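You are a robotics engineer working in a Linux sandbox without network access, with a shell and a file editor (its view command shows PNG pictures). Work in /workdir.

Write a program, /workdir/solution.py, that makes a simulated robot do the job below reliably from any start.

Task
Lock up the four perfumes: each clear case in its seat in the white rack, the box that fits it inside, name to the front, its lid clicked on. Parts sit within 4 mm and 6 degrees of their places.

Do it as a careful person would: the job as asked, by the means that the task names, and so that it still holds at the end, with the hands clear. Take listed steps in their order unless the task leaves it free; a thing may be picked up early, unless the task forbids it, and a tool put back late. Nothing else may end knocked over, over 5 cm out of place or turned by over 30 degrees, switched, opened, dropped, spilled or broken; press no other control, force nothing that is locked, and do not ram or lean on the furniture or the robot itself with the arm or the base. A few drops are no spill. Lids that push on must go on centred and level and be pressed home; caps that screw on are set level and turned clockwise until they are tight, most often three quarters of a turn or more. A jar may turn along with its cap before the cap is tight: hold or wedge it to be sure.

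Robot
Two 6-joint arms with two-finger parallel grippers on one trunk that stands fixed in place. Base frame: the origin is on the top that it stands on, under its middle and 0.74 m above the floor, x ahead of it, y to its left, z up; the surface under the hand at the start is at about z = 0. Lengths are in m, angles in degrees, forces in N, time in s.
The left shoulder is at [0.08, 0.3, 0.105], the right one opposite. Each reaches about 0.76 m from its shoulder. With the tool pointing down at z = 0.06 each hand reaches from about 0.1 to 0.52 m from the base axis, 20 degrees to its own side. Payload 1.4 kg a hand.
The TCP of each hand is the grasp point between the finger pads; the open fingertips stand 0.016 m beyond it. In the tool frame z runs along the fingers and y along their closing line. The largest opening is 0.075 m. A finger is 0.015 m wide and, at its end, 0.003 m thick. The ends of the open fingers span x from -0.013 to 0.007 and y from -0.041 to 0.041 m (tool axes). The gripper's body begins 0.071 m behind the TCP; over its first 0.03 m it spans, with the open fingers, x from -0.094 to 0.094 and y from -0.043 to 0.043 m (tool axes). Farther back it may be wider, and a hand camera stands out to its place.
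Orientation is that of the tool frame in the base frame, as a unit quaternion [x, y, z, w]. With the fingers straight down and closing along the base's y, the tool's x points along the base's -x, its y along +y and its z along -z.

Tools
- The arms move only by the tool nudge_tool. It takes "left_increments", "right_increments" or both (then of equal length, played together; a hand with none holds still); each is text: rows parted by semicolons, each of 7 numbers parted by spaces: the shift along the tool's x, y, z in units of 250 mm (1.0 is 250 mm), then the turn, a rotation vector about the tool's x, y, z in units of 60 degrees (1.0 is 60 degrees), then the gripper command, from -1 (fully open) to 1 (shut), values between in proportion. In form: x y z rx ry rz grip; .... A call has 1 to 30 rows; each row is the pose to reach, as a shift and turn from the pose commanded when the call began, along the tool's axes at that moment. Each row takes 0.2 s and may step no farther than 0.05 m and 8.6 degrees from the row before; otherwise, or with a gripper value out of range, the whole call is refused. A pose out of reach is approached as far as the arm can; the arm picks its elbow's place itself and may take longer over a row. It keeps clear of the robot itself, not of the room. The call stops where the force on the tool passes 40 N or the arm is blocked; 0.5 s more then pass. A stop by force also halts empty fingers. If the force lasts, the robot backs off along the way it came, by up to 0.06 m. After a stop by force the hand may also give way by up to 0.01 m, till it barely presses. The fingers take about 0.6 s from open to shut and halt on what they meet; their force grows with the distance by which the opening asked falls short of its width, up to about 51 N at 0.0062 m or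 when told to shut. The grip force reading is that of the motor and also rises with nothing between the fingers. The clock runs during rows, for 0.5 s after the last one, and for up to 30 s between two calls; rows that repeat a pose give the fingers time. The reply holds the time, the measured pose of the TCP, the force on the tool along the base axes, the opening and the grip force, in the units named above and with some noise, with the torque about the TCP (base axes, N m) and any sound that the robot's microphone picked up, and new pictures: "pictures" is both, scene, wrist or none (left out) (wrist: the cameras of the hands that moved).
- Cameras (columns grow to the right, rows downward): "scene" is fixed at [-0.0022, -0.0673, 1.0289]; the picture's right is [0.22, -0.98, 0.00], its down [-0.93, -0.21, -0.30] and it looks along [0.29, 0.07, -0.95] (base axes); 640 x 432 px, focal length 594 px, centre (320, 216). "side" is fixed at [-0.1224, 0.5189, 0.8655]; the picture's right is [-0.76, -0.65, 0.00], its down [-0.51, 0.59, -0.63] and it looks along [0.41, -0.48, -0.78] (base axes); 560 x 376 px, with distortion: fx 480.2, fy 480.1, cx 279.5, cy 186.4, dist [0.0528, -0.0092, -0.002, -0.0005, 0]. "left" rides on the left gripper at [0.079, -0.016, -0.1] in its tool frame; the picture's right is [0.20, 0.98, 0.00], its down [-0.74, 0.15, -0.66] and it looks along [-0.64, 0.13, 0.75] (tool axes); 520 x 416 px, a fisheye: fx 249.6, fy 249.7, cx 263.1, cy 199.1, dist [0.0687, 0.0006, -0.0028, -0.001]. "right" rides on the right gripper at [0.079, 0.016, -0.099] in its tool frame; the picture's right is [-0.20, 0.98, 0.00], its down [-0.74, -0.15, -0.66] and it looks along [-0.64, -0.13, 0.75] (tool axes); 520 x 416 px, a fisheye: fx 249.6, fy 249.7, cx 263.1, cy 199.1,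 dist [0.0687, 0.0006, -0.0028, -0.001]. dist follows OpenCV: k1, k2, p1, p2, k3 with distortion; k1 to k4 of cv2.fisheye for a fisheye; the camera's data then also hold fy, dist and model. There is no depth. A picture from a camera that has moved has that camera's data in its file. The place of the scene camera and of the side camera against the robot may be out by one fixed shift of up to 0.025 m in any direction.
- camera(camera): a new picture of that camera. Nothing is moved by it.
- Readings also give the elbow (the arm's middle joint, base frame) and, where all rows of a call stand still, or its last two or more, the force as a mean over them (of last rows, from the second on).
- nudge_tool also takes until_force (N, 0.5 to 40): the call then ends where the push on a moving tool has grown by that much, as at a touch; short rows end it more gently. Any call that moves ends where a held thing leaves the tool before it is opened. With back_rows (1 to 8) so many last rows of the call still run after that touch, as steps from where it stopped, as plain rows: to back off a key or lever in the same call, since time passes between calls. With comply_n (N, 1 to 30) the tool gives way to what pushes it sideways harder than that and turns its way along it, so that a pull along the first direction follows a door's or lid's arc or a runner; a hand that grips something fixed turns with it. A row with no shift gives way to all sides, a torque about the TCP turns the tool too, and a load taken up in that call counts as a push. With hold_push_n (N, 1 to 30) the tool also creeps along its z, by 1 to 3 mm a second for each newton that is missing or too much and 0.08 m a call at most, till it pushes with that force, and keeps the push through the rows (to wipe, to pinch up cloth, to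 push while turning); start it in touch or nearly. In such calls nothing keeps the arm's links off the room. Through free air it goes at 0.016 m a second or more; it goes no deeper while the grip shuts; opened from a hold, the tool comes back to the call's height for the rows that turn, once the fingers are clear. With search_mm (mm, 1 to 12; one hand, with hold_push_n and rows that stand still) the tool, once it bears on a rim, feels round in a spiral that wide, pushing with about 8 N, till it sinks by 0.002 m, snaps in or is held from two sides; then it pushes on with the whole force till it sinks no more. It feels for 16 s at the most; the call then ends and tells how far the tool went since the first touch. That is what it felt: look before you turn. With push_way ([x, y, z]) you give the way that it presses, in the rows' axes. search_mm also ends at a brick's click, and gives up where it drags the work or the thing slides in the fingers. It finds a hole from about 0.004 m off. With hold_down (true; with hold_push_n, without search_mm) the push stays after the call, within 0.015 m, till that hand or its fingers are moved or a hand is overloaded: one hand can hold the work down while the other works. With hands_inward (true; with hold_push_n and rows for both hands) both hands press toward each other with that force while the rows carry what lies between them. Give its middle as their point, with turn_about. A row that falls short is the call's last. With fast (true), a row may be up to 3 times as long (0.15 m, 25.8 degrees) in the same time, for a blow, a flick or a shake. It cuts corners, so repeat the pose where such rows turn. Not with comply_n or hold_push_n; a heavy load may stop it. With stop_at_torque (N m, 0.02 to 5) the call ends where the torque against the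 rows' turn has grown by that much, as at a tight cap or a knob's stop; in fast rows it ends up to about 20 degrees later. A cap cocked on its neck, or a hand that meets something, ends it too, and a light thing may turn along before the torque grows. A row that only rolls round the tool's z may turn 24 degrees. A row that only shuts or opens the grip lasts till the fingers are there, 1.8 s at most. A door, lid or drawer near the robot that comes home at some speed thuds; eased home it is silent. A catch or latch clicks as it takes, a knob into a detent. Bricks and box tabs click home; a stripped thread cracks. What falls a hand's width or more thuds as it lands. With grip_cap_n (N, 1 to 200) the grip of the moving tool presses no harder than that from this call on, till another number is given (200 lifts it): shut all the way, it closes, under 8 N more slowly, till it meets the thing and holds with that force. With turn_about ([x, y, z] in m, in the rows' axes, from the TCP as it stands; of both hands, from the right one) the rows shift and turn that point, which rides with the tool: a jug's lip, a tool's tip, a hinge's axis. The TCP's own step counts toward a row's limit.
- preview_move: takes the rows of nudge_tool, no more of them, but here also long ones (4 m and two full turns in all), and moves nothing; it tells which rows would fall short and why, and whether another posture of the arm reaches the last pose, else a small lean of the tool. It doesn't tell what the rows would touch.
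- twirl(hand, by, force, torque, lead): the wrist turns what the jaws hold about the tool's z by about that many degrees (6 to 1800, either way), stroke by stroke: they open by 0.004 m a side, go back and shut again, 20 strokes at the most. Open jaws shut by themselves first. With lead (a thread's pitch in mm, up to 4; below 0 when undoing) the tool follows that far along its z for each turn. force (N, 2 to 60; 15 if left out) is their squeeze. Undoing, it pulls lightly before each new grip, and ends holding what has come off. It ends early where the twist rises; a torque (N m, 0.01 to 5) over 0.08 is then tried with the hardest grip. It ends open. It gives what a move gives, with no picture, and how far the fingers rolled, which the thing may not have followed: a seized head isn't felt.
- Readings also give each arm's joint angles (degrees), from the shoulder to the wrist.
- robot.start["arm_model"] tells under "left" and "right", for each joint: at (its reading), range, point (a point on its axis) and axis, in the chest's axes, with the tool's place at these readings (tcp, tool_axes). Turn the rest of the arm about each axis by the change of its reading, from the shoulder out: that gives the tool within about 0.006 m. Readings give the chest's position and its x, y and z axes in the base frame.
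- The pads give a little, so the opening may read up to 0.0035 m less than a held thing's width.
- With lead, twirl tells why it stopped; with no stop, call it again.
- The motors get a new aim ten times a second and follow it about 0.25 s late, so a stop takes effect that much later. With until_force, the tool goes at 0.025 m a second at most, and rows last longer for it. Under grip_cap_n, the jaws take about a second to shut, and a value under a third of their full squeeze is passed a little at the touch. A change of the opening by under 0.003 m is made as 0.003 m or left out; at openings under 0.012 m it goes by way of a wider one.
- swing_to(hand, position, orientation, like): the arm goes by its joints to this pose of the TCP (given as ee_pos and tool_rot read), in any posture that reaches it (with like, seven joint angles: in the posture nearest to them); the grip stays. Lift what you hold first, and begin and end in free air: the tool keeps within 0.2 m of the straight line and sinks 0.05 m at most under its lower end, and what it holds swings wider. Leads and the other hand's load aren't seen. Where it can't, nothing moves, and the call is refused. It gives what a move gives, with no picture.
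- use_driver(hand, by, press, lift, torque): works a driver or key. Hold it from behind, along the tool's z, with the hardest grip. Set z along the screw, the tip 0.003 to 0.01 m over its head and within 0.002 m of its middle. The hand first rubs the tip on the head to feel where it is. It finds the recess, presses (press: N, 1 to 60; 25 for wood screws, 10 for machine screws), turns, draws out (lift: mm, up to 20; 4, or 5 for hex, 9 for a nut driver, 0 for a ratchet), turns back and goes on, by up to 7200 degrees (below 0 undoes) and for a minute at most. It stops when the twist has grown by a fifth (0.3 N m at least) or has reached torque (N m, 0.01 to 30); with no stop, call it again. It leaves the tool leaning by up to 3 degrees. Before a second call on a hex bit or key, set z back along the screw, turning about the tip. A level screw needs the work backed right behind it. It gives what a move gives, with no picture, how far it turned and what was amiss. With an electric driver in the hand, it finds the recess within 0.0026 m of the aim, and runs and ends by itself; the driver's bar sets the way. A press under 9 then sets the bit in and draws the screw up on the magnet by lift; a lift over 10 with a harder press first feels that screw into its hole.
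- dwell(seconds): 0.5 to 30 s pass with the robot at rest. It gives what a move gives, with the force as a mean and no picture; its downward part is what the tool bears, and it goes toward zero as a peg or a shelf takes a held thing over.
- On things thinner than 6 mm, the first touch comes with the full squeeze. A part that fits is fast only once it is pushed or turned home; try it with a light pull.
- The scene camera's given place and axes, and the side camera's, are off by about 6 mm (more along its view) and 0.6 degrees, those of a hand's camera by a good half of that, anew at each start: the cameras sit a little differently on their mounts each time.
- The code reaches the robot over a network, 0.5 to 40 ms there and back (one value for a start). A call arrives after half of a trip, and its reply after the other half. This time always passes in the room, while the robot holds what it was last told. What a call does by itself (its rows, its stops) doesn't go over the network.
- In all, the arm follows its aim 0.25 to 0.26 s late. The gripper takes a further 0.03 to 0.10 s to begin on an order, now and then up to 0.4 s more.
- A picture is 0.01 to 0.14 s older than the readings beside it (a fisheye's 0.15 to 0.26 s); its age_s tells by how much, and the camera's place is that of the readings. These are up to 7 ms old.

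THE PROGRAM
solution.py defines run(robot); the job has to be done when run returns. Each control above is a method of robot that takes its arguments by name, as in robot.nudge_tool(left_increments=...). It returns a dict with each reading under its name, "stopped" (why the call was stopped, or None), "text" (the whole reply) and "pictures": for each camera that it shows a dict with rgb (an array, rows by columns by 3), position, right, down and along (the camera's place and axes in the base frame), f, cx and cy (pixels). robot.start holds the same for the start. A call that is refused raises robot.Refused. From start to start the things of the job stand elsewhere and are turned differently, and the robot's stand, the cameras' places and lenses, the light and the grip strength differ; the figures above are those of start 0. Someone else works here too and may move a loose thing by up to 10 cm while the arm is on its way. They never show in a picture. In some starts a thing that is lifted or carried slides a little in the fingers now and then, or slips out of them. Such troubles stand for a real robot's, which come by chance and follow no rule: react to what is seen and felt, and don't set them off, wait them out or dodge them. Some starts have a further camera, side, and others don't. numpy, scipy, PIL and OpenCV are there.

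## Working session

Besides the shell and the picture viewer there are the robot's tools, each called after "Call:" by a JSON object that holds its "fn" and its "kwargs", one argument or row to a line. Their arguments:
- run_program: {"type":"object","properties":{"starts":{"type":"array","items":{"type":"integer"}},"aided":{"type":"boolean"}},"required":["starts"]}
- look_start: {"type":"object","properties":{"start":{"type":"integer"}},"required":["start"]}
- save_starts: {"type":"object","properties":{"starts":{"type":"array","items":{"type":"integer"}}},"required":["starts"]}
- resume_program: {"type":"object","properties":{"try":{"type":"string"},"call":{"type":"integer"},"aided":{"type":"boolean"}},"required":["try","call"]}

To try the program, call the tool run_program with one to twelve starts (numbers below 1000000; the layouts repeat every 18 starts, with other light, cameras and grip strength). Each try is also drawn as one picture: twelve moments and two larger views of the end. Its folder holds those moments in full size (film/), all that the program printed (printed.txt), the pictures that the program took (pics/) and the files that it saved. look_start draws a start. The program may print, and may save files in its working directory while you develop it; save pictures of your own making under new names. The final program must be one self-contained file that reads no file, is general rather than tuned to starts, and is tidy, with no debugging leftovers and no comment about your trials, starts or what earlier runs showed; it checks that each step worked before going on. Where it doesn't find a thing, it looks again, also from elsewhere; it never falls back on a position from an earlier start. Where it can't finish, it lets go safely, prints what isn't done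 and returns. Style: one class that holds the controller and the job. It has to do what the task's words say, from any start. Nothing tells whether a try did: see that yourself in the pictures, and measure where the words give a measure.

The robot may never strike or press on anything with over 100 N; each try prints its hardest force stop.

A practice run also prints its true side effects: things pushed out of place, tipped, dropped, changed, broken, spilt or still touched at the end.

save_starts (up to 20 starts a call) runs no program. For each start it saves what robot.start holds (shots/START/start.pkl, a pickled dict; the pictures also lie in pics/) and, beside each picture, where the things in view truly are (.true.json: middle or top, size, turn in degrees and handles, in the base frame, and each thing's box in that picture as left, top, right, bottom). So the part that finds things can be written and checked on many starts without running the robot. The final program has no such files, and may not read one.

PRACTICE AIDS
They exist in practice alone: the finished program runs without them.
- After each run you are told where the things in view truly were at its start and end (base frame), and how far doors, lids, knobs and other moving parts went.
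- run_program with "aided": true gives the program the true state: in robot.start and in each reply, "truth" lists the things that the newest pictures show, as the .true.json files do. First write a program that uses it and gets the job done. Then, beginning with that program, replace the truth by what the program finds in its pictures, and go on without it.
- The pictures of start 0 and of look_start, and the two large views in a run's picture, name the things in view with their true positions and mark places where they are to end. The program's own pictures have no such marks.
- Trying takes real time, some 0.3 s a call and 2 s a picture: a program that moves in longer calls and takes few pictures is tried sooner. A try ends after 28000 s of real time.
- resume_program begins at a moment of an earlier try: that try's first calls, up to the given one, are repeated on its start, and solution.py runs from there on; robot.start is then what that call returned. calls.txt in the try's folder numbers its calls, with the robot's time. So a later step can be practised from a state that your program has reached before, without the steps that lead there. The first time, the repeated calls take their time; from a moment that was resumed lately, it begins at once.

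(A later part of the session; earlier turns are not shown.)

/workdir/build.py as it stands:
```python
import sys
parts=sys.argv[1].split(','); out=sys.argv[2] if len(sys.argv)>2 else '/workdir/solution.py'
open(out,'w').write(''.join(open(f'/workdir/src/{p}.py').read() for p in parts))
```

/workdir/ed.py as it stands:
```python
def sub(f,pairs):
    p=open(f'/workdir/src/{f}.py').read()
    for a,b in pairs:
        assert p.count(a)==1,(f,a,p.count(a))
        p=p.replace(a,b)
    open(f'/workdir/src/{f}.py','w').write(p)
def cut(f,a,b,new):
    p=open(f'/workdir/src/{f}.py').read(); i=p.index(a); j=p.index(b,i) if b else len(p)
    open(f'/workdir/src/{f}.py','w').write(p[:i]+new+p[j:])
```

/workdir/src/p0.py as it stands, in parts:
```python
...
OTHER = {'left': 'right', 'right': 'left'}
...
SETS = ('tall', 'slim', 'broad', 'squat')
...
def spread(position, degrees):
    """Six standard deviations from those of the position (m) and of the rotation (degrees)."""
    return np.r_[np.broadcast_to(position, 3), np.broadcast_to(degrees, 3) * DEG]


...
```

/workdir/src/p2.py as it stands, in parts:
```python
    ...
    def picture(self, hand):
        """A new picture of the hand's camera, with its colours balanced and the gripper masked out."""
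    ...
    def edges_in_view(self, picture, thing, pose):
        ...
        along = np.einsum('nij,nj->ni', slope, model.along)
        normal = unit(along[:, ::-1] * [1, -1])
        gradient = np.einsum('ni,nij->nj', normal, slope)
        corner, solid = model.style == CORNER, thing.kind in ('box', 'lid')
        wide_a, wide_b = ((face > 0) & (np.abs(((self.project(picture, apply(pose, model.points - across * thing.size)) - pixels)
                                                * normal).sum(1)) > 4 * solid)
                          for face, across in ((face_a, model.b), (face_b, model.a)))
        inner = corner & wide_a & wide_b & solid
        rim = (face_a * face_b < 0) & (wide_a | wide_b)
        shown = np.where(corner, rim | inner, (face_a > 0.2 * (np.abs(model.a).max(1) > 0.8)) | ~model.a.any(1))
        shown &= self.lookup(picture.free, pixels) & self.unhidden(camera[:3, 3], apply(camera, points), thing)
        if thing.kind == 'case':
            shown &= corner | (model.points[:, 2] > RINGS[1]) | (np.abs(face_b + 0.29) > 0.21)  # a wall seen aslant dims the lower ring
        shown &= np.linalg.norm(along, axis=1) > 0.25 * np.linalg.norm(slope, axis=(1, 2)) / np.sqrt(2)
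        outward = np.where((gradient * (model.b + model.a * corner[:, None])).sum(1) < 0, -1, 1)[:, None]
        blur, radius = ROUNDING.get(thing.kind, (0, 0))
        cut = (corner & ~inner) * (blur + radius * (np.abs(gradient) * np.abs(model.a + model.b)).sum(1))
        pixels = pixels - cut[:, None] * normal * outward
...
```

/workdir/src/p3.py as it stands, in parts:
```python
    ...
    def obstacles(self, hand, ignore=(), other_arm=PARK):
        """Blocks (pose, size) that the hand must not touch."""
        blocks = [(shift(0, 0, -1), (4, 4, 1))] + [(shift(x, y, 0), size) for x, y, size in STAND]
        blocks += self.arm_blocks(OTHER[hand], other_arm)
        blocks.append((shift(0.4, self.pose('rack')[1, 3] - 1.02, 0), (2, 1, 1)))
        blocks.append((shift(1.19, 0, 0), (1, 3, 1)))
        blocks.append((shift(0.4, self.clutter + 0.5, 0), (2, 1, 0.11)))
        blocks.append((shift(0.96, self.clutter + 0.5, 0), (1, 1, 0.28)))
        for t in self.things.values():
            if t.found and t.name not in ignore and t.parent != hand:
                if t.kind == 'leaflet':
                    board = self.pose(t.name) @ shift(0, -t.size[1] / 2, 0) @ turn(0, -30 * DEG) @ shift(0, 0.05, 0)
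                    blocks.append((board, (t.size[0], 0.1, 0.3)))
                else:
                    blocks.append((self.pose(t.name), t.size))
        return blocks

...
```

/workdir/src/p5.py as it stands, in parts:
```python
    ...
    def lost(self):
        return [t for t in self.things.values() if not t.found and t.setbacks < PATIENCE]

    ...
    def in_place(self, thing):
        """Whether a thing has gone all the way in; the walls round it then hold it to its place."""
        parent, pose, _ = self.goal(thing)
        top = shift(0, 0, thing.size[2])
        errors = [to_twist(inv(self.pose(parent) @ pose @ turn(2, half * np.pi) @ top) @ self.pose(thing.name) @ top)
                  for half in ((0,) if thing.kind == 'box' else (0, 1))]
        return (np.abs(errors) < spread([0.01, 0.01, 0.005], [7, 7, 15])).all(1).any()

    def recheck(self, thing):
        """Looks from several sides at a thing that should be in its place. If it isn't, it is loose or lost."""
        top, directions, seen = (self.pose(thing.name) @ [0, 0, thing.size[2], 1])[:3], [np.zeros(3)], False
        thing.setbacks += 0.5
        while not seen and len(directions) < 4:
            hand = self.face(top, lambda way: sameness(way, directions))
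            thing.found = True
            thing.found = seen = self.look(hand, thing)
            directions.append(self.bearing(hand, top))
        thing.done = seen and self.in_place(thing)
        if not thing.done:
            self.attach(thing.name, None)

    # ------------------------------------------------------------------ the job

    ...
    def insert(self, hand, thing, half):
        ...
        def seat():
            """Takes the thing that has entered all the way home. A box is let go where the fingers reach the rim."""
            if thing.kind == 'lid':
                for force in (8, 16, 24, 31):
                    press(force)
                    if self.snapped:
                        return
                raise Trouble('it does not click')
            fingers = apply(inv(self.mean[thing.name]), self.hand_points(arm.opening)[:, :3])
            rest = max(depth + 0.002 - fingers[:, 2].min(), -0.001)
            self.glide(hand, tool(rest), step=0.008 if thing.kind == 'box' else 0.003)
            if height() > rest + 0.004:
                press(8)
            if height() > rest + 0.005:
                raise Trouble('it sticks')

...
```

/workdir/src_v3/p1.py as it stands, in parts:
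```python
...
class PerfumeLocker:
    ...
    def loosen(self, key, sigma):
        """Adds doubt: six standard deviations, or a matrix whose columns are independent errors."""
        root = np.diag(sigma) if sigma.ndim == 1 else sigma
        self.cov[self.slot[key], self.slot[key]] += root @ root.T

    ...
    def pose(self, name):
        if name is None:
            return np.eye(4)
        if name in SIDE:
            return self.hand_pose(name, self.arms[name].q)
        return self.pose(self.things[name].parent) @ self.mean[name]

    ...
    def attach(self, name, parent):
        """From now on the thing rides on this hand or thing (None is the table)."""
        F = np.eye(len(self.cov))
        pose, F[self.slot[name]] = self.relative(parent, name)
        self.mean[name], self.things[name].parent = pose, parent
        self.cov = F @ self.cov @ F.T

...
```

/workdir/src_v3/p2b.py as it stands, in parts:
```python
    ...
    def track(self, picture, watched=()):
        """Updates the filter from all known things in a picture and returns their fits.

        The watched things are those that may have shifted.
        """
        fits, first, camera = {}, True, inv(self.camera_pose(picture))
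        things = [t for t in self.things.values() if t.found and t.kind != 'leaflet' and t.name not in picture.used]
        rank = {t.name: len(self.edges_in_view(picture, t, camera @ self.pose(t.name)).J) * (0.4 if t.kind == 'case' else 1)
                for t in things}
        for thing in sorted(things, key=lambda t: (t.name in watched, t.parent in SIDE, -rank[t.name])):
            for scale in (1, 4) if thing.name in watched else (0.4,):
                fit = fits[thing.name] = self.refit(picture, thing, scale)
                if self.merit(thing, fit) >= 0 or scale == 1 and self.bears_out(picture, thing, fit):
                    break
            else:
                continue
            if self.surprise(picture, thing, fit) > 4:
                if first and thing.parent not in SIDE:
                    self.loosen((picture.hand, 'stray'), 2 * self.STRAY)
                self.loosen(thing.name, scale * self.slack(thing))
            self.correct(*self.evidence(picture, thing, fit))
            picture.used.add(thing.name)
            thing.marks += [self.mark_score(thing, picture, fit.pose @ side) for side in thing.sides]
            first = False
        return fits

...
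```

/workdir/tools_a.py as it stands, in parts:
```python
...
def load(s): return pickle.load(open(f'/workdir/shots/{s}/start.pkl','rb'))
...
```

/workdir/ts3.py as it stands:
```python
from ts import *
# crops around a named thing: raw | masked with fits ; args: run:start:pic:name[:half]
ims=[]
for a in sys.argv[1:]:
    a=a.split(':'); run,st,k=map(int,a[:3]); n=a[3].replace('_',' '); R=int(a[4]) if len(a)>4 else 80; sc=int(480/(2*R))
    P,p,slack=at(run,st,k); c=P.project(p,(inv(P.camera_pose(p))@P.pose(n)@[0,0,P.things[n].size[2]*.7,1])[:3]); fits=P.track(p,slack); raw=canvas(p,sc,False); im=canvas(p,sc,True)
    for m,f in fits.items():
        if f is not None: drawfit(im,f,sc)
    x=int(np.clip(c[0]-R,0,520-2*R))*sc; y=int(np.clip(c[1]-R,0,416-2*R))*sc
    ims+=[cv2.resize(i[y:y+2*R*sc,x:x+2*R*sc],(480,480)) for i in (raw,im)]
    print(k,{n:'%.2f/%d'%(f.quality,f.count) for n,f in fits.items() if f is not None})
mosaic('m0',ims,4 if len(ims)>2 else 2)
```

View /workdir/v/m0.png

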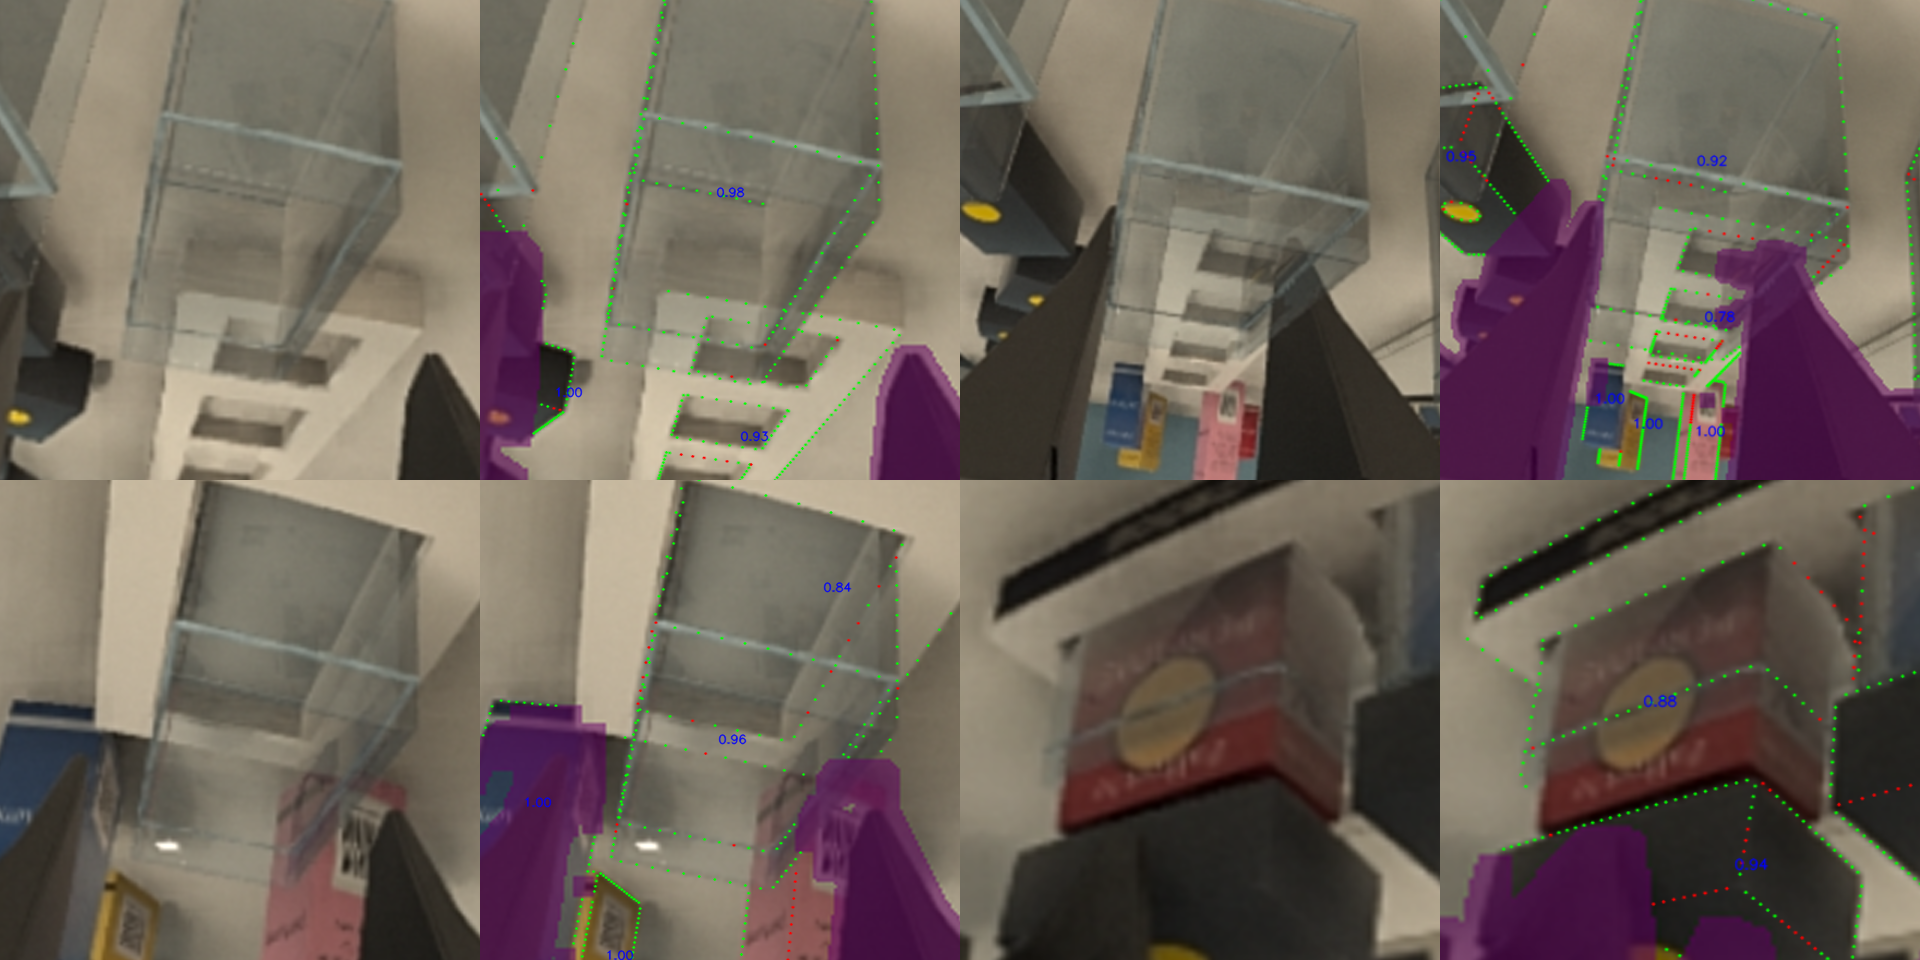

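```bash
cd /workdir; export OMP_NUM_THREADS=1 OPENBLAS_NUM_THREADS=1; G='runs/0[12][890]_start*'; python3 tq.py base2 box,lid "$G"; python3 - <<'E'
from ed import *
sub('p2',[("        rim = (face_a * face_b < 0) & (wide_a | wide_b)\n",""),("np.where(corner, rim | inner,","np.where(corner, (wide_a != wide_b) | inner,")])
E
python3 build.py rec,p0,p1,p2,p2b,p3,p4,p5,dev,dev2; python3 tq.py near box,lid "$G"
```

```text
box  n436 q5/20/50 [0.82 0.91 0.96] unused 0 err50/90/97/max [0.82 1.78 2.86 5.66] rms 1.14 [(20, 110, 62), (18, 14, 48), (20, 110, 61), (20, 110, 63), (20, 101, 55)]
lid  n570 q5/20/50 [0.68 0.79 0.89] unused 1 err50/90/97/max [0.96 2.22 3.91 5.99] rms 1.38 [(19, 27, 69), (20, 110, 107), (20, 110, 108), (20, 110, 106), (20, 110, 113)]
box  n436 q5/20/50 [0.85 0.91 0.96] unused 0 err50/90/97/max [0.73 1.32 1.75 4.17] rms 0.92 [(18, 14, 48), (20, 106, 63), (18, 13, 75), (10, 2, 54), (18, 13, 81)]
lid  n570 q5/20/50 [0.68 0.8  0.88] unused 4 err50/90/97/max [0.93 2.38 4.54 6.86] rms 1.39 [(20, 109, 87), (19, 27, 69), (20, 110, 106), (20, 110, 113), (20, 110, 107)]
```

```bash
cd /workdir; export OMP_NUM_THREADS=1 OPENBLAS_NUM_THREADS=1; python3 - <<'E'
import numpy as np
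np.set_printoptions(precision=2,suppress=True,linewidth=200)
A,B=np.load('v/tq_base2.npy'),np.load('v/tq_near.npy')
k=(A[:,3]==2)&((A[:,7]==0)|(B[:,7]==0)|(A[:,4]>=3)&(np.maximum(np.hypot(A[:,8],A[:,9]),np.hypot(B[:,8],B[:,9]))>2.6))&(A[:,1]!=110)
print(np.c_[A[k][:,[0,1,2,4,5,6,7,8,9,10]],B[k][:,5:]])
k=(A[:,3]==2)&(A[:,4]>=3)&(A[:,1]!=110)&np.isfinite(A[:,8])
for X in A,B: print(np.percentile(np.hypot(X[k,8],X[k,9]),[50,90,97]))
E
python3 ts3.py 20:109:86:slim_lid:100 20:109:87:slim_lid:60 19:27:68:slim_lid:100 19:27:69:slim_lid:60; grep "pic 8[4-9] " runs/020_start109/dbg.txt | cut -c1-180;  grep "pic \(6[5-9]\|70\) " runs/019_start27/dbg.txt | cut -c1-180
```

```text
[[ 19.    27.    69.     4.     0.67  55.     1.     3.91  -4.54   0.51   0.68  56.     1.     3.93  -4.52   0.5 ]
 [ 19.    27.    71.     6.     0.57  58.     0.     1.51  -1.11  -0.5    0.59  58.     0.     1.44  -1.1   -0.48]
 [ 19.    33.    94.     3.     0.74  58.     1.     1.33  -2.     0.73   0.64  58.     0.     0.03  -0.35   0.9 ]
 [ 19.    33.    96.     5.     0.78  59.     1.    -0.11  -0.13   0.66   0.66  58.     0.    -1.41   0.08  -0.67]
 [ 20.   104.    74.     1.     0.67  58.     1.     0.53  -0.92   0.52   0.64  58.     0.    -0.17   0.28  -0.07]
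 [ 20.   106.    74.     4.     0.73  33.     1.    -0.32  -2.6   -0.01   0.82  57.     1.    -0.38  -1.55  -0.04]
 [ 20.   109.    87.     4.     0.94  47.     1.     1.37  -1.49  -1.93   0.71  72.     1.    -1.04  -6.78   1.85]]
[0.9  1.75 2.21]
[0.87 1.71 2.23]
86 {'squat lid': '1.00/80', 'tall lid': '0.90/52', 'slim case': '0.89/57', 'rack': '0.70/20', 'broad box': '1.00/18', 'slim lid': '0.79/66'}
87 {'rack': '0.83/187', 'tall lid': '0.94/96', 'broad box': '0.97/39', 'squat box': '1.00/19', 'slim case': '0.76/71', 'squat lid': '0.56/25', 'broad case': '0.44/61', 'tall case': '0.81/27', 'squat case': '0.58/26', 'slim lid': '0.77/70'}
68 {'broad lid': '0.97/112', 'squat lid': '0.94/64', 'tall lid': '0.81/64', 'squat box': '1.00/22', 'slim lid': '0.96/56'}
69 {'rack': '0.86/220', 'squat box': '0.98/54', 'broad box': '1.00/39', 'tall lid': '1.00/40', 'squat case': '0.84/67', 'broad case': '0.51/61', 'slim case': '0.80/56', 'tall case': '1.00/21', 'slim lid': '0.67/55'}
[324 759s]  pic 84 r rack:54/22! slc:79/54 *sll:96/62 d[ 2.7 -0.3 -9.8 -0.4 -7.6 -0.2] EST[-1.1 -3.8 32.4] TRUE[-2.1 -3.9 32. ] y1 t11/0
[325 759s]  pic 85 l rack:82/191 slc:73/73 *sll:91/69 d[-0.1  0.7  0.6 -0.3  0.3  0.1] EST[-1.7 -3.7 31.9] TRUE[-2.1 -2.9 32. ] y1 t11/0
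[331 776s]  pic 86 r slc:89/57 rack:70/20! *sll:78/66 d[ 0.4  0.1  1.1 -0.1 -2.4  0.3] EST[ 0.6 -0.5 30.1] TRUE[ 0.  0. 29.] y0 t3/0
[332 776s]  pic 87 l rack:83/187 slc:75/72 *sll:76/47 d[ 1.1  6.1  1.5 -1.2  2.2 -1.4] EST[-0.7 -6.5 30.7] TRUE[ 0.  0. 29.] y0 t3/0
[337 789s]  pic 88 r rack:73/23! slc:82/58 *sll:83/60 d[-1.3 -5.8 -1.6  0.4  0.5  0.9] EST[ 1.7  4.3 26.6] TRUE[ 1.1  4.  26. ] y1 t3/0
[338 789s]  pic 89 l rack:86/189 slc:76/72 *sll:90/44 d[-0.6  0.5 -1.3  0.   1.9  0.1] EST[ 1.9  3.9 25. ] TRUE[ 1.1  4.  26. ] y1 t4/0
[249 566s]  pic 65 l rack:78/91 *sll:94/56 d[-0.1  0.1  0.5  0.4 -0.6 -0. ]
[252 576s]  pic 66 l *sll:94/56 d[-0.1 -0.  -0.2 -0.1  0.6  0. ] EST[-4.2 -3.3 39.5] TRUE[-4.  -2.1 39. ] y0 t7/0
[253 576s]  pic 67 r rack:87/220 slc:80/56 *sll:80/45 d[ 1.4  0.3  0.5 -0.1 -0.4  0.1] EST[-3.8 -3.4 39.5] TRUE[-4.  -2.1 40. ] y0 t7/0
[258 588s]  pic 68 l *sll:96/56 d[-0.4 -0.  -0.   0.   0.4 -0. ] EST[-0.2 -2.9 32. ] TRUE[-1. -2. 32.] y0 t5/0
[259 588s]  pic 69 r rack:86/220 slc:80/56 *sll:67/55 d[-3.5  3.6  0.3  0.1  1.7  1. ] EST[ 2.8 -6.4 32.4] TRUE[-1. -2. 32.] y0 t5/0
[265 603s]  pic 70 l *sll:98/56 d[ 2.5 -3.5 -0.6 -0.2 -1.2 -0.8] EST[-2.4  0.9 30.5] TRUE[-4.   1.9 30. ] y-2 t5/0
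```

View /workdir/v/m0.png

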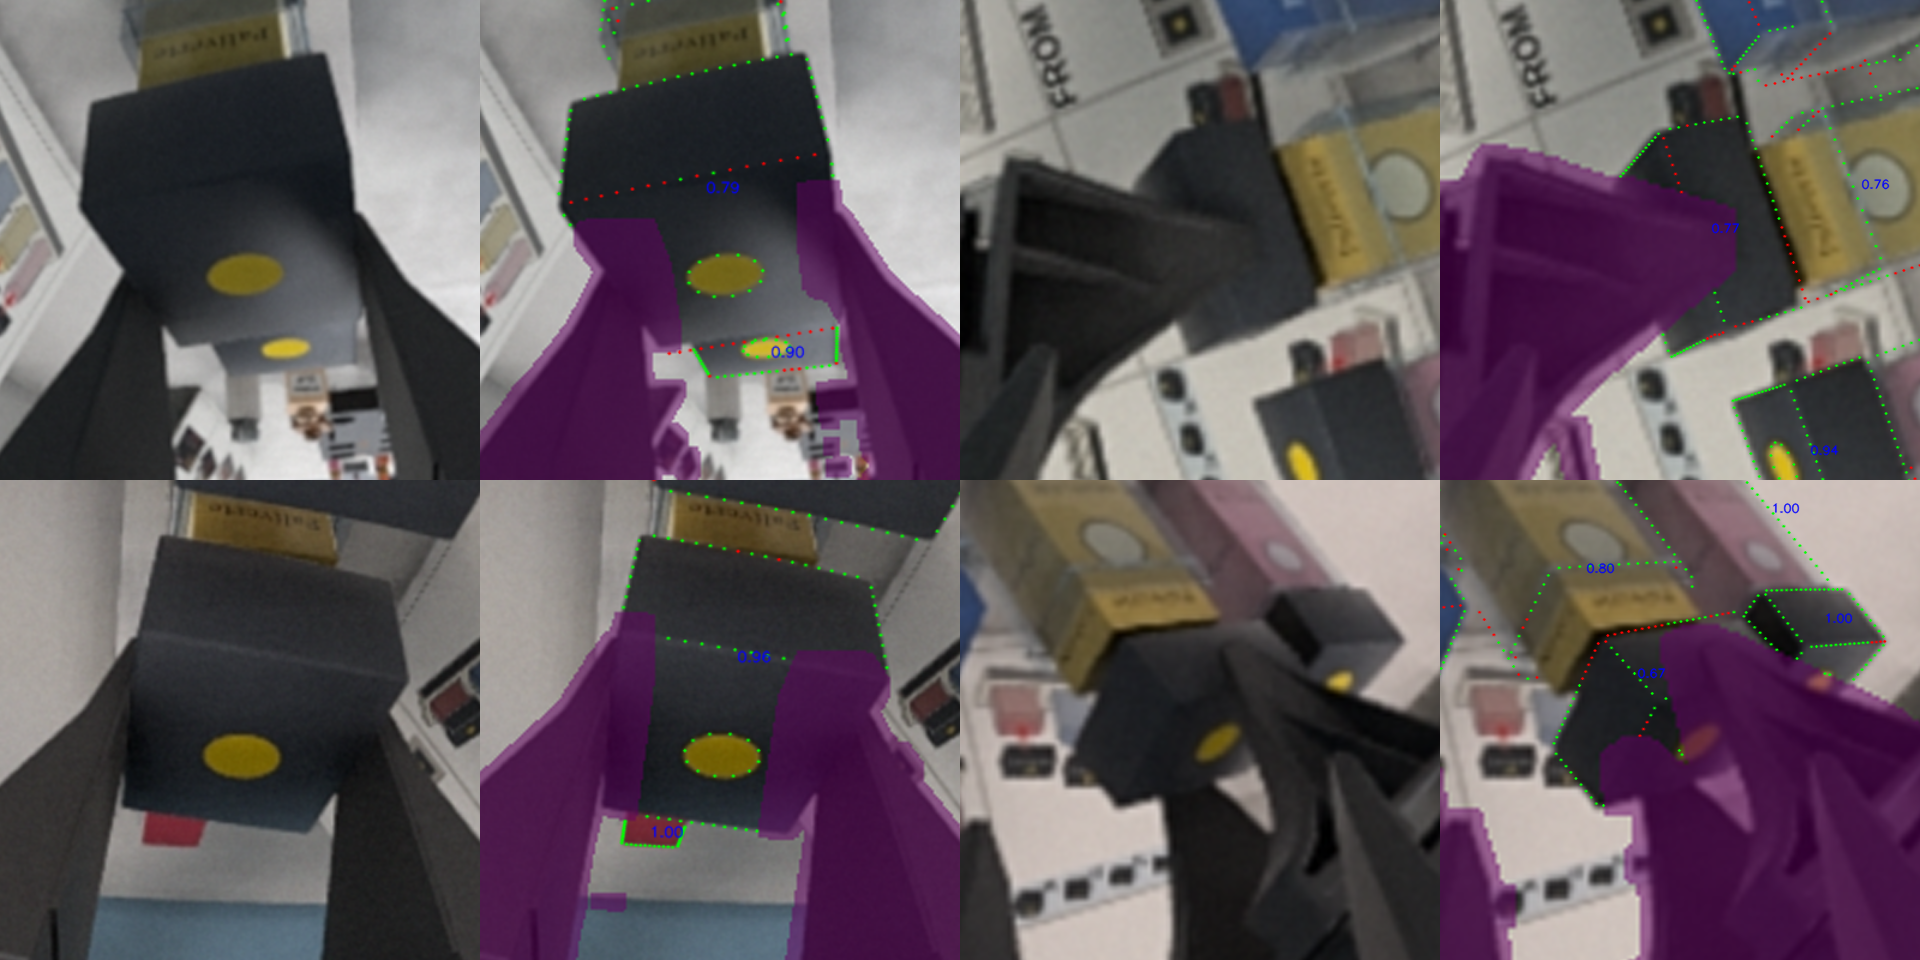

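```bash
cd /workdir; export OMP_NUM_THREADS=1 OPENBLAS_NUM_THREADS=1; python3 - <<'E'
from ed import *
sub('p2b',[("""            for scale in (1, 4) if thing.name in watched else (0.4,):
""","""            for scale in (0.4,) if thing.name not in watched else (1,) if thing.parent == OTHER[picture.hand] else (1, 4):
""")])
sub('p3',[("""        for t in self.things.values():
            if t.found and t.name not in ignore and t.parent != hand:
""","""        ignore = {*ignore, self.arms[hand].held} - {None}
        for t in self.things.values():
            if t.found and not ignore & {t.name, t.parent}:
""")])
sub('p5',[("rest = max(depth + 0.002 - fingers","rest = max(depth + 0.006 - fingers"),
("""        \"\"\"Looks from several sides at a thing that should be in its place. If it isn't, it is loose or lost.\"\"\"
        top, directions, seen = (self.pose(thing.name) @ [0, 0, thing.size[2], 1])[:3], [np.zeros(3)], False
        thing.setbacks += 0.5
""","""        \"\"\"Looks from several sides at a thing that should be in its place. If it isn't, it is loose or lost.

        A box that is askew shows that its case has been tipped.
        \"\"\"
        top, directions, seen = (self.pose(thing.name) @ [0, 0, thing.size[2], 1])[:3], [np.zeros(3)], False
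        case = self.things[f'{SETS[thing.index]} case']
        self.loosen(case.name, spread(0.003, 4))
        thing.setbacks += 0.5
"""),
("""        if not thing.done:
            self.attach(thing.name, None)

    # ---""","""        case.done &= self.in_place(case)
        for part in (thing, case):
            if not part.done:
                self.attach(part.name, None)

    # ---""")])
E
python3 build.py rec,p0,p1,p2,p2b,p3,p4,p5,dev,dev2; python3 tq.py near2 box,lid 'runs/0[12][890]_start*'; ls runs/020_start110/ck_* | tr '\n' ' '; grep -A10 "slipped" runs/020_start1{09,12}/dbg.txt | grep "SEARCH\|FOUND" | cut -c1-170;  grep -B2 "slipped" runs/020_start1{09,12}/dbg.txt | cut -c1-170; echo /workdir/runs/020_start110/ck_256.pkl > resume.txt
```

```text
box  n436 q5/20/50 [0.85 0.91 0.96] unused 0 err50/90/97/max [0.73 1.32 1.75 4.17] rms 0.92 [(18, 14, 48), (20, 106, 63), (18, 13, 75), (10, 2, 54), (18, 13, 81)]
lid  n570 q5/20/50 [0.67 0.8  0.88] unused 5 err50/90/97/max [0.93 2.35 4.2  5.09] rms 1.38 [(20, 110, 106), (20, 110, 113), (20, 110, 107), (20, 110, 108), (20, 110, 105)]
runs/020_start110/ck_106.pkl runs/020_start110/ck_129.pkl runs/020_start110/ck_143.pkl runs/020_start110/ck_162.pkl runs/020_start110/ck_184.pkl runs/020_start110/ck_196.pkl runs/020_start110/ck_215.pkl runs/020_start110/ck_236.pkl runs/020_start110/ck_256.pkl runs/020_start110/ck_261.pkl runs/020_start110/ck_297.pkl runs/020_start110/ck_30.pkl runs/020_start110/ck_329.pkl runs/020_start110/ck_352.pkl runs/020_start110/ck_49.pkl runs/020_start110/ck_74.pkl runs/020_start109/dbg.txt-[239 564s] SEARCH squat box [ 471.5 -341.1   80.7]
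runs/020_start109/dbg.txt-[251 594s]  FOUND squat box [ 481.2 -388.7   36. ] up1.0 done False TRUE [0.473, -0.389, 0.035] 0
runs/020_start112/dbg.txt-[235 546s] SEARCH squat box [ 527.2 -363.8   33. ]
runs/020_start112/dbg.txt-[246 568s]  FOUND squat box [ 526.6 -364.5   35. ] up1.0 done False TRUE [0.525, -0.345, 0.035] 0
runs/020_start109/dbg.txt-[236 559s]  grip 33.7 f17.8 centre -0.4
runs/020_start109/dbg.txt-[238 561s]  pic 61 r rack:73/130 sqc:54/101! *sqb:95/40 d[-0.1 -0.2  0.6 -0.1  0.7 -0.1]
runs/020_start109/dbg.txt:[239 564s] TROUBLE squat box Trouble('it slipped out of the fingers')
--
runs/020_start112/dbg.txt-[232 538s]  pic 62 r *sqb:100/116 d[ 0.9 -0.   1.2  0.   0.1 -0.1]
runs/020_start112/dbg.txt-[234 544s]  grip 33.8 f20.2 centre 1.9
runs/020_start112/dbg.txt:[235 546s] TROUBLE squat box Trouble('it slipped out of the fingers')
```

```bash
cd /workdir; cat resume.txt; wc -l src/*.py solution.py; ls runs | tail -20
```

```text
/workdir/runs/020_start110/ck_256.pkl
    17 src/dev.py
    86 src/dev2.py
    21 src/ex3.py
    46 src/ex4.py
    34 src/ex5.py
    19 src/ex6.py
   176 src/p0.py
   168 src/p1.py
   260 src/p2.py
   274 src/p2b.py
   299 src/p3.py
   142 src/p4.py
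   356 src/p5.py
   182 src/p5x.py
    18 src/rec.py
  1796 solution.py
  3894 total
018_start14
018_start8
019_start27
019_start33
019_start34
019_start35
019_start39
019_start44
020_start101
020_start102
020_start103
020_start104
020_start105
020_start106
020_start107
020_start108
020_start109
020_start110
020_start111
020_start112
```

```bash
cd /workdir; cat src/p0.py src/p1.py
```

```text
"""Lock up four perfumes: cases into the rack, boxes into the cases, lids clicked on.

The hand cameras do all the seeing. The edges of each thing are fitted in every picture, and one
Kalman filter holds the poses of the things together with the errors of both arms.
A thing's frame lies in the middle of its foot: x along its width, -y to its front, z up.
"""
from types import SimpleNamespace

import cv2
import numpy as np
from scipy.spatial.transform import Rotation

DEG = np.pi / 180
SIDE = {'left': 1, 'right': -1}
OTHER = {'left': 'right', 'right': 'left'}

# The parts, from the tall set to the squat one.
SETS = ('tall', 'slim', 'broad', 'squat')
SIZES = {'case': [(0.045 + 0.012 * i, 0.043, 0.108 - 0.016 * i) for i in range(4)],
         'box': [(0.036 + 0.012 * i, 0.034, 0.118 - 0.016 * i) for i in range(4)],
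         'lid': [(0.051 + 0.012 * i, 0.049, 0.029) for i in range(4)]}
RACK_SIZE = (0.36, 0.08, 0.022)
LEAFLET_SIZE = (0.42, 0.193, 0.265)
SEATS = (-0.1425, -0.0655, 0.0235, 0.1245)
SEAT_FLOOR = 0.008
CASE_FLOOR = 0.004
LID_OVERLAP = 0.0065

# What the parts look like.
CORNER, STEP, LINE = range(3)
STRIP = (0.349, 0.016)
SEAT_ROOM, CHAMFER = 0.00125, 0.0015
RINGS, RING_INSET = (0.0011, 0.0109), 0.0005
ROUNDING = {'case': (0.5, 0), 'box': (0.1, 0.00023), 'lid': (0.34, 0.00011)}  # how far corners seem cut: pixels, m
DOT = 0.008
DISC, LABEL = 0.62, (0.08, 0.38)
BOX_COLOURS = ((24, 0.25, 0.7), (-80, 0.35, 1.5), (126, 0.4, 1.5), (13, 0.7, 2.5))

# The arms.
LINKS = ((0.02, 0, 0), (0, 0, 0.264), (0.245, 0, 0.06), (0.074, 0, 0), (0, 0, 0), (0.1663, 0, -0.044))
LOW = np.array([-75, -80, 20, -88, 2, -118]) * DEG
HIGH = np.array([110, 110, 172, 88, 178, 118]) * DEG
BAND = np.array([0.4, 1.2, 1.05, 1.45, 1.35, 0.85]) * DEG
SCATTER = np.array([0.1, 0.15, 0.22, 0.15, 0.15, 0.15]) * DEG
STIFFNESS = np.array([80, 80, 80, 10, 10, 10])
PARK = np.array([0, -39, 102, 78, 90, 0]) * DEG
SURVEY = np.array([[0, -39, 102, 78, 90, 0], [28, -18, 97, 62, 120, -100], [62, -17, 98, 71, 114, 33],
                   [26, -25, 101, 76, 109, 85], [8, -25, 114, 68, 51, 85], [-22, -41, 109, 76, 70, 84]]) * DEG
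OPEN = 0.075
GRIP = {'case': 30, 'box': 22, 'lid': 35}
SQUASH = 0.0003
TOLERANCE = {'case': 0.0006, 'box': 0.0008, 'lid': 0.0005}
HOPS = ((0, 0), (0, 0), (0.0016, 0), (-0.0016, 0), (0, 0.0014), (0, -0.0014))  # toward the camera and across its view
REGRIP = 2.5
PATIENCE = 12

# The robot's stand and the arms' feet: (x, y, size).
STAND = ((0, 0, (0.12, 0.12, 0.08)), (0, 0, (0.06, 0.06, 1)), (0.06, 0.3, (0.08, 0.2, 0.02)), (0.06, -0.3, (0.08, 0.2, 0.02)),
         (0.06, 0.3, (0.13, 0.12, 0.16)), (0.06, -0.3, (0.13, 0.12, 0.16)))


def shift(x, y, z):
    """Pure translations; the arguments may be arrays."""
    p = np.stack(np.broadcast_arrays(x, y, z), -1)
    T = np.tile(np.eye(4), p.shape[:-1] + (1, 1))
    T[..., :3, 3] = p
    return T


def turn(axis, angle):
    """Pure rotations about a coordinate axis; the angle may be an array."""
    T = np.tile(np.eye(4), np.shape(angle) + (1, 1))
    i, j = (axis + 1) % 3, (axis + 2) % 3
    T[..., i, i] = T[..., j, j] = np.cos(angle)
    T[..., j, i] = np.sin(angle)
    T[..., i, j] = -T[..., j, i]
    return T


def frame(rotation, position):
    T = np.eye(4)
    T[:3, :3], T[:3, 3] = rotation, position
    return T


def inv(T):
    out = np.array(T)
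    out[..., :3, :3] = np.swapaxes(T[..., :3, :3], -1, -2)
    out[..., :3, 3:] = -out[..., :3, :3] @ T[..., :3, 3:]
    return out


def apply(T, points):
    return points @ np.swapaxes(T[..., :3, :3], -1, -2) + T[..., None, :3, 3]


def from_twist(d):
    """The pose that has the translation d[:3] and the rotation vector d[3:]."""
    return frame(Rotation.from_rotvec(d[3:]).as_matrix(), d[:3])


def to_twist(T):
    return np.r_[T[:3, 3], Rotation.from_matrix(T[:3, :3]).as_rotvec()]


def adjoint(T):
    """Carries a small twist from the frame T into the frame in which T is given."""
    A = np.zeros((6, 6))
    A[:3, :3] = A[3:, 3:] = T[:3, :3]
    A[:3, 3:] = np.cross(T[:3, 3], T[:3, :3].T).T
    return A


def unit(v):
    return v / (np.linalg.norm(v, axis=-1, keepdims=True) + 1e-12)


def spread(position, degrees):
    """Six standard deviations from those of the position (m) and of the rotation (degrees)."""
    return np.r_[np.broadcast_to(position, 3), np.broadcast_to(degrees, 3) * DEG]


def chain(hand, q):
    """The frames of the six joints and of the tool, by the readings q."""
    s = SIDE[hand]
    angles = (q - np.array([0, 0, 90, 0, 90, 0]) * DEG) * [-s, 1, 1, 1, s, -s]
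    T, frames = shift(0.06, 0.3 * s, 0.105), []
    for k, axis in enumerate((2, 1, 1, 1, 2, 0)):
        frames.append(T @ turn(axis, angles[..., k]))
        T = frames[-1] @ shift(*LINKS[k])
    return frames + [T @ turn(1, np.pi / 2)]


def jacobian(hand, q):
    """The tool's twist, in its own axes, for a turn of each joint."""
    s = SIDE[hand]
    *joints, tool = chain(hand, q)
    return np.stack([sign * adjoint(inv(tool) @ T)[:, 3 + axis]
                     for T, axis, sign in zip(joints, (2, 1, 1, 1, 2, 0), (-s, 1, 1, 1, s, -s))], 1)


def joints_for(hand, T):
    """Inverse kinematics. Out of reach, the elbow comes out straight, which is past its limit."""
    s, x, y, z = SIDE[hand], T[..., :3, 0], T[..., :3, 1], T[..., :3, 2]
    wrist = T[..., :3, 3] - 0.1663 * z - 0.044 * x - [0.06, 0.3 * s, 0.105]
    azimuth = np.arctan2(wrist[..., 1], wrist[..., 0])
    c, n = np.cos(azimuth), np.sin(azimuth)
    pitch = np.arctan2(-z[..., 2], c * z[..., 0] + n * z[..., 1])
    yaw = np.arcsin(np.clip(c * z[..., 1] - n * z[..., 0], -1, 1))
    out = np.hypot(wrist[..., 0], wrist[..., 1]) - 0.02 - 0.074 * np.cos(pitch)
    up = wrist[..., 2] + 0.074 * np.sin(pitch)
    d, upper, fore = np.hypot(out, up), 0.264, np.hypot(0.245, 0.06)
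    shoulder = np.arctan2(out, up) - np.arccos(np.clip((d * d + upper ** 2 - fore ** 2) / (2 * d * upper), -1, 1))
    elbow = np.arccos(np.clip((d * d - upper ** 2 - fore ** 2) / (2 * fore * upper), -1, 1)) + np.arctan2(0.06, 0.245)
    top = np.stack([c * np.sin(pitch), n * np.sin(pitch), np.cos(pitch)], -1)
    roll = np.arctan2((y * top).sum(-1), -(x * top).sum(-1))
    return np.stack([-s * azimuth, shoulder, elbow, pitch - shoulder - elbow + np.pi / 2,
                     np.pi / 2 + s * yaw, -s * roll], -1)


def raised(q, share):
    """Readings drawn up and back by this share of the way to the parking posture."""
    return q + share * (PARK - q) * [0, 1, 1, 1, 0.5, 0]


def box_distance(points, T, size):
    """Signed distance of points from a block that stands on the origin of T."""
    half = np.asarray(size) / 2
    d = np.abs((points - T[:3, 3]) @ T[:3, :3] - [0, 0, half[2]]) - half
    return np.linalg.norm(np.maximum(d, 0), axis=-1) + np.minimum(d.max(-1), 0)


def box_points(size, counts):
    """A grid of points through a block, corners included."""
    axes = [np.linspace(-0.5, 0.5, n) * s for n, s in zip(counts, size)]
    return np.stack(np.meshgrid(*axes), -1).reshape(-1, 3) + [0, 0, size[2] / 2]


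def sameness(ways, directions):
    """A cost for looking from these ways, after the given directions have been tried."""
    return 3 * np.exp(6 * (ways @ np.transpose(directions) - 1)).sum(1)


def rests(thing):
    """The six ways in which a thing can rest on the table, upright first, with its middle over the origin."""
    turns = [np.eye(4), turn(0, np.pi / 2), turn(1, np.pi / 2), turn(0, np.pi), turn(0, -np.pi / 2), turn(1, -np.pi / 2)]
    return [shift(0, 0, np.abs(T[2, :3]) @ thing.size / 2) @ T @ shift(0, 0, -thing.size[2] / 2) for T in turns]


class Trouble(Exception):
    """A step did not work and has to be begun anew."""


class PerfumeLocker:
    STRAY = spread(0.0008, 0.2)

    def __init__(self, robot):
        self.robot = robot
        self.reply = robot.start
        self.random = np.random.default_rng(0)
        self.arms, self.things, self.snapped, self.clutter = {}, {}, False, 0.55
        self.mean, self.slot, self.cov = {}, {}, np.zeros((0, 0))
        for hand in SIDE:
            q = self.readings(hand)
            self.arms[hand] = SimpleNamespace(
                q=q, aim=q.copy(), side=np.zeros(6), opening=OPEN, grip=-1.0, held=None, camera=None, white=None,
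                adrift=False, centre=0.0, lead=np.array([BAND, BAND]) - np.array([0, 0, 0.3, 0.35, 0, 0]) * DEG)
            self.add_state((hand, 'zero'), np.zeros(6), np.full(6, 2 * DEG))
            self.add_state((hand, 'play'), np.array([0.15, 0, 0, 0.25, 0.25, 0.25]) * DEG, np.full(6, 0.1 * DEG))
            self.add_state((hand, 'base'), np.eye(4), spread(0.01, 0.8))
            self.add_state((hand, 'mount'), np.eye(4), spread(0.004, 1.5))
            self.add_state((hand, 'stray'), np.eye(4), self.STRAY)
        self.add_thing('rack', 'rack', None, RACK_SIZE)
        self.add_thing('leaflet', 'leaflet', None, LEAFLET_SIZE)
        for kind, sizes in SIZES.items():
            for index, size in enumerate(sizes):
                self.add_thing(f'{SETS[index]} {kind}', kind, index, size)

    def add_thing(self, name, kind, index, size):
        """A thing's sides are the other frames that fit its outline; its marks tell how likely each of them is.

        Where two of its lengths are nearly the same, a quarter turn leads to another side.
        """
        thing = self.things[name] = SimpleNamespace(
            name=name, kind=kind, index=index, size=np.array(size), outline=self.outline(kind, size), parent=None,
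            found=False, fallen=False, done=False, setbacks=0, stand=None, bad_grip=False)
        middle, axis = shift(0, 0, size[2] / 2), 1 if abs(size[0] - size[2]) < 0.005 else 2
        square = abs(size[0] - size[3 - axis]) < 0.005
        thing.sides = np.array([middle @ turn(axis, k * np.pi / 2) @ turn(0, over) @ inv(middle)
                                for over in ((0,) if kind == 'case' else (0, np.pi))
                                for k in range(0, 4 if kind == 'box' else 2, 1 if square else 2)])
        thing.quarter = thing.sides[1] if square else None
        thing.marks = np.zeros(len(thing.sides))
        self.add_state(name, np.eye(4), np.zeros(6))

    def readings(self, hand):
        return np.delete(self.reply[hand + '_joint angles'], 2) * DEG

    # ------------------------------------------------------------------ the filter

    def add_state(self, key, value, sigma):
        n = len(self.cov)
        self.mean[key], self.slot[key] = value, slice(n, n + 6)
        self.cov = np.pad(self.cov, (0, 6))
        self.loosen(key, sigma)

    def loosen(self, key, sigma):
        """Adds doubt: six standard deviations, or a matrix whose columns are independent errors."""
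        root = np.diag(sigma) if sigma.ndim == 1 else sigma
        self.cov[self.slot[key], self.slot[key]] += root @ root.T

    def slack(self, thing):
        """How a thing may shift unseen: between the fingers, in its place or on the table."""
        if thing.parent in SIDE:
            return adjoint(inv(self.mean[thing.name])) * spread([0.003, 0.0007, 0.003], [0.7, 2, 0.7])
        size = 1 if thing.parent else 3
        return adjoint(frame(self.pose(thing.name)[:3, :3].T, 0)) * spread([0.001, 0.001, 0], [0, 0, 1]) * size

    def scale_error(self, key, factor):
        self.cov[self.slot[key]] *= factor
        self.cov[:, self.slot[key]] *= factor

    def hand_pose(self, hand, q):
        """Where the tool truly is at the readings q."""
        m = self.mean
        true = q + m[hand, 'zero'] - m[hand, 'play'] * self.arms[hand].side
        return m[hand, 'base'] @ chain(hand, true)[-1] @ m[hand, 'mount'] @ m[hand, 'stray']

    def hand_joints(self, hand, pose, side=0):
        """The readings at which the tool truly has this pose, with the gears' play on this side."""
        m = self.mean
        true = joints_for(hand, inv(m[hand, 'base']) @ pose @ inv(m[hand, 'mount'] @ m[hand, 'stray']))
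        return true - m[hand, 'zero'] + m[hand, 'play'] * side

    def pose(self, name):
        if name is None:
            return np.eye(4)
        if name in SIDE:
            return self.hand_pose(name, self.arms[name].q)
        return self.pose(self.things[name].parent) @ self.mean[name]

    def sensitivity(self, name):
        """How the pose of a hand or thing, in its own axes, depends on the filter's errors."""
        J = np.zeros((6, len(self.cov)))
        if name in SIDE:
            arm, stray = self.arms[name], self.mean[name, 'stray']
            joints = adjoint(inv(self.mean[name, 'mount'] @ stray)) @ jacobian(name, arm.q + self.mean[name, 'zero'])
            J[:, self.slot[name, 'base']] = adjoint(inv(self.pose(name)) @ self.mean[name, 'base'])
            J[:, self.slot[name, 'zero']] = joints
            J[:, self.slot[name, 'play']] = -joints * arm.side
            J[:, self.slot[name, 'mount']] = adjoint(inv(stray))
            J[:, self.slot[name, 'stray']] = np.eye(6)
        elif name is not None:
            J = adjoint(inv(self.mean[name])) @ self.sensitivity(self.things[name].parent)
            J[:, self.slot[name]] += np.eye(6)
        return J

    def relative(self, base, name):
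        """The pose of one thing in the frame of another, and its sensitivity."""
        T = inv(self.pose(base)) @ self.pose(name)
        return T, self.sensitivity(name) - adjoint(inv(T)) @ self.sensitivity(base)

    def correct(self, J, residual):
        """Takes in measurements that have been scaled to unit noise."""
        gain = np.linalg.solve(J @ self.cov @ J.T + np.eye(len(J)), J @ self.cov).T
        keep = np.eye(len(self.cov)) - gain @ J
        self.cov = keep @ self.cov @ keep.T + gain @ gain.T
        step = gain @ residual
        for key, value in self.mean.items():
            d = step[self.slot[key]]
            self.mean[key] = value + d if value.ndim == 1 else value @ from_twist(d)

    def attach(self, name, parent):
        """From now on the thing rides on this hand or thing (None is the table)."""
        F = np.eye(len(self.cov))
        pose, F[self.slot[name]] = self.relative(parent, name)
        self.mean[name], self.things[name].parent = pose, parent
        self.cov = F @ self.cov @ F.T

    def reset(self, name, parent, pose, sigma):
        """Forgets what was known of a thing and begins with this guess."""
        self.mean[name], self.things[name].parent, self.things[name].found = pose, parent, True
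        self.scale_error(name, 0)
        self.loosen(name, sigma)

    def relabel(self, thing, change):
        """Turns a thing's frame to another of its sides."""
        F = np.eye(len(self.cov))
        F[self.slot[thing.name], self.slot[thing.name]] = adjoint(inv(change))
        self.mean[thing.name], self.cov = self.mean[thing.name] @ change, F @ self.cov @ F.T
        thing.sides = inv(change) @ thing.sides

    def arm_moved(self, hand, path):
        """Follows the gears' play along a path of readings and lets the stray error drift."""
        arm, key, travel = self.arms[hand], (hand, 'stray'), 0
        start = arm.q
        for q in path:
            arm.side = np.clip(arm.side + (q - arm.q) / (0.3 * DEG), -1, 1)
            travel += np.abs(q - arm.q).max()
            arm.q = q
        keep = np.exp(-np.abs(arm.q - start).max() / 0.4 - min(travel, 0.03))
        self.mean[key] = from_twist(keep * to_twist(self.mean[key]))
        self.scale_error(key, keep)
        self.loosen(key, self.STRAY * np.sqrt(1 - keep ** 2))
```

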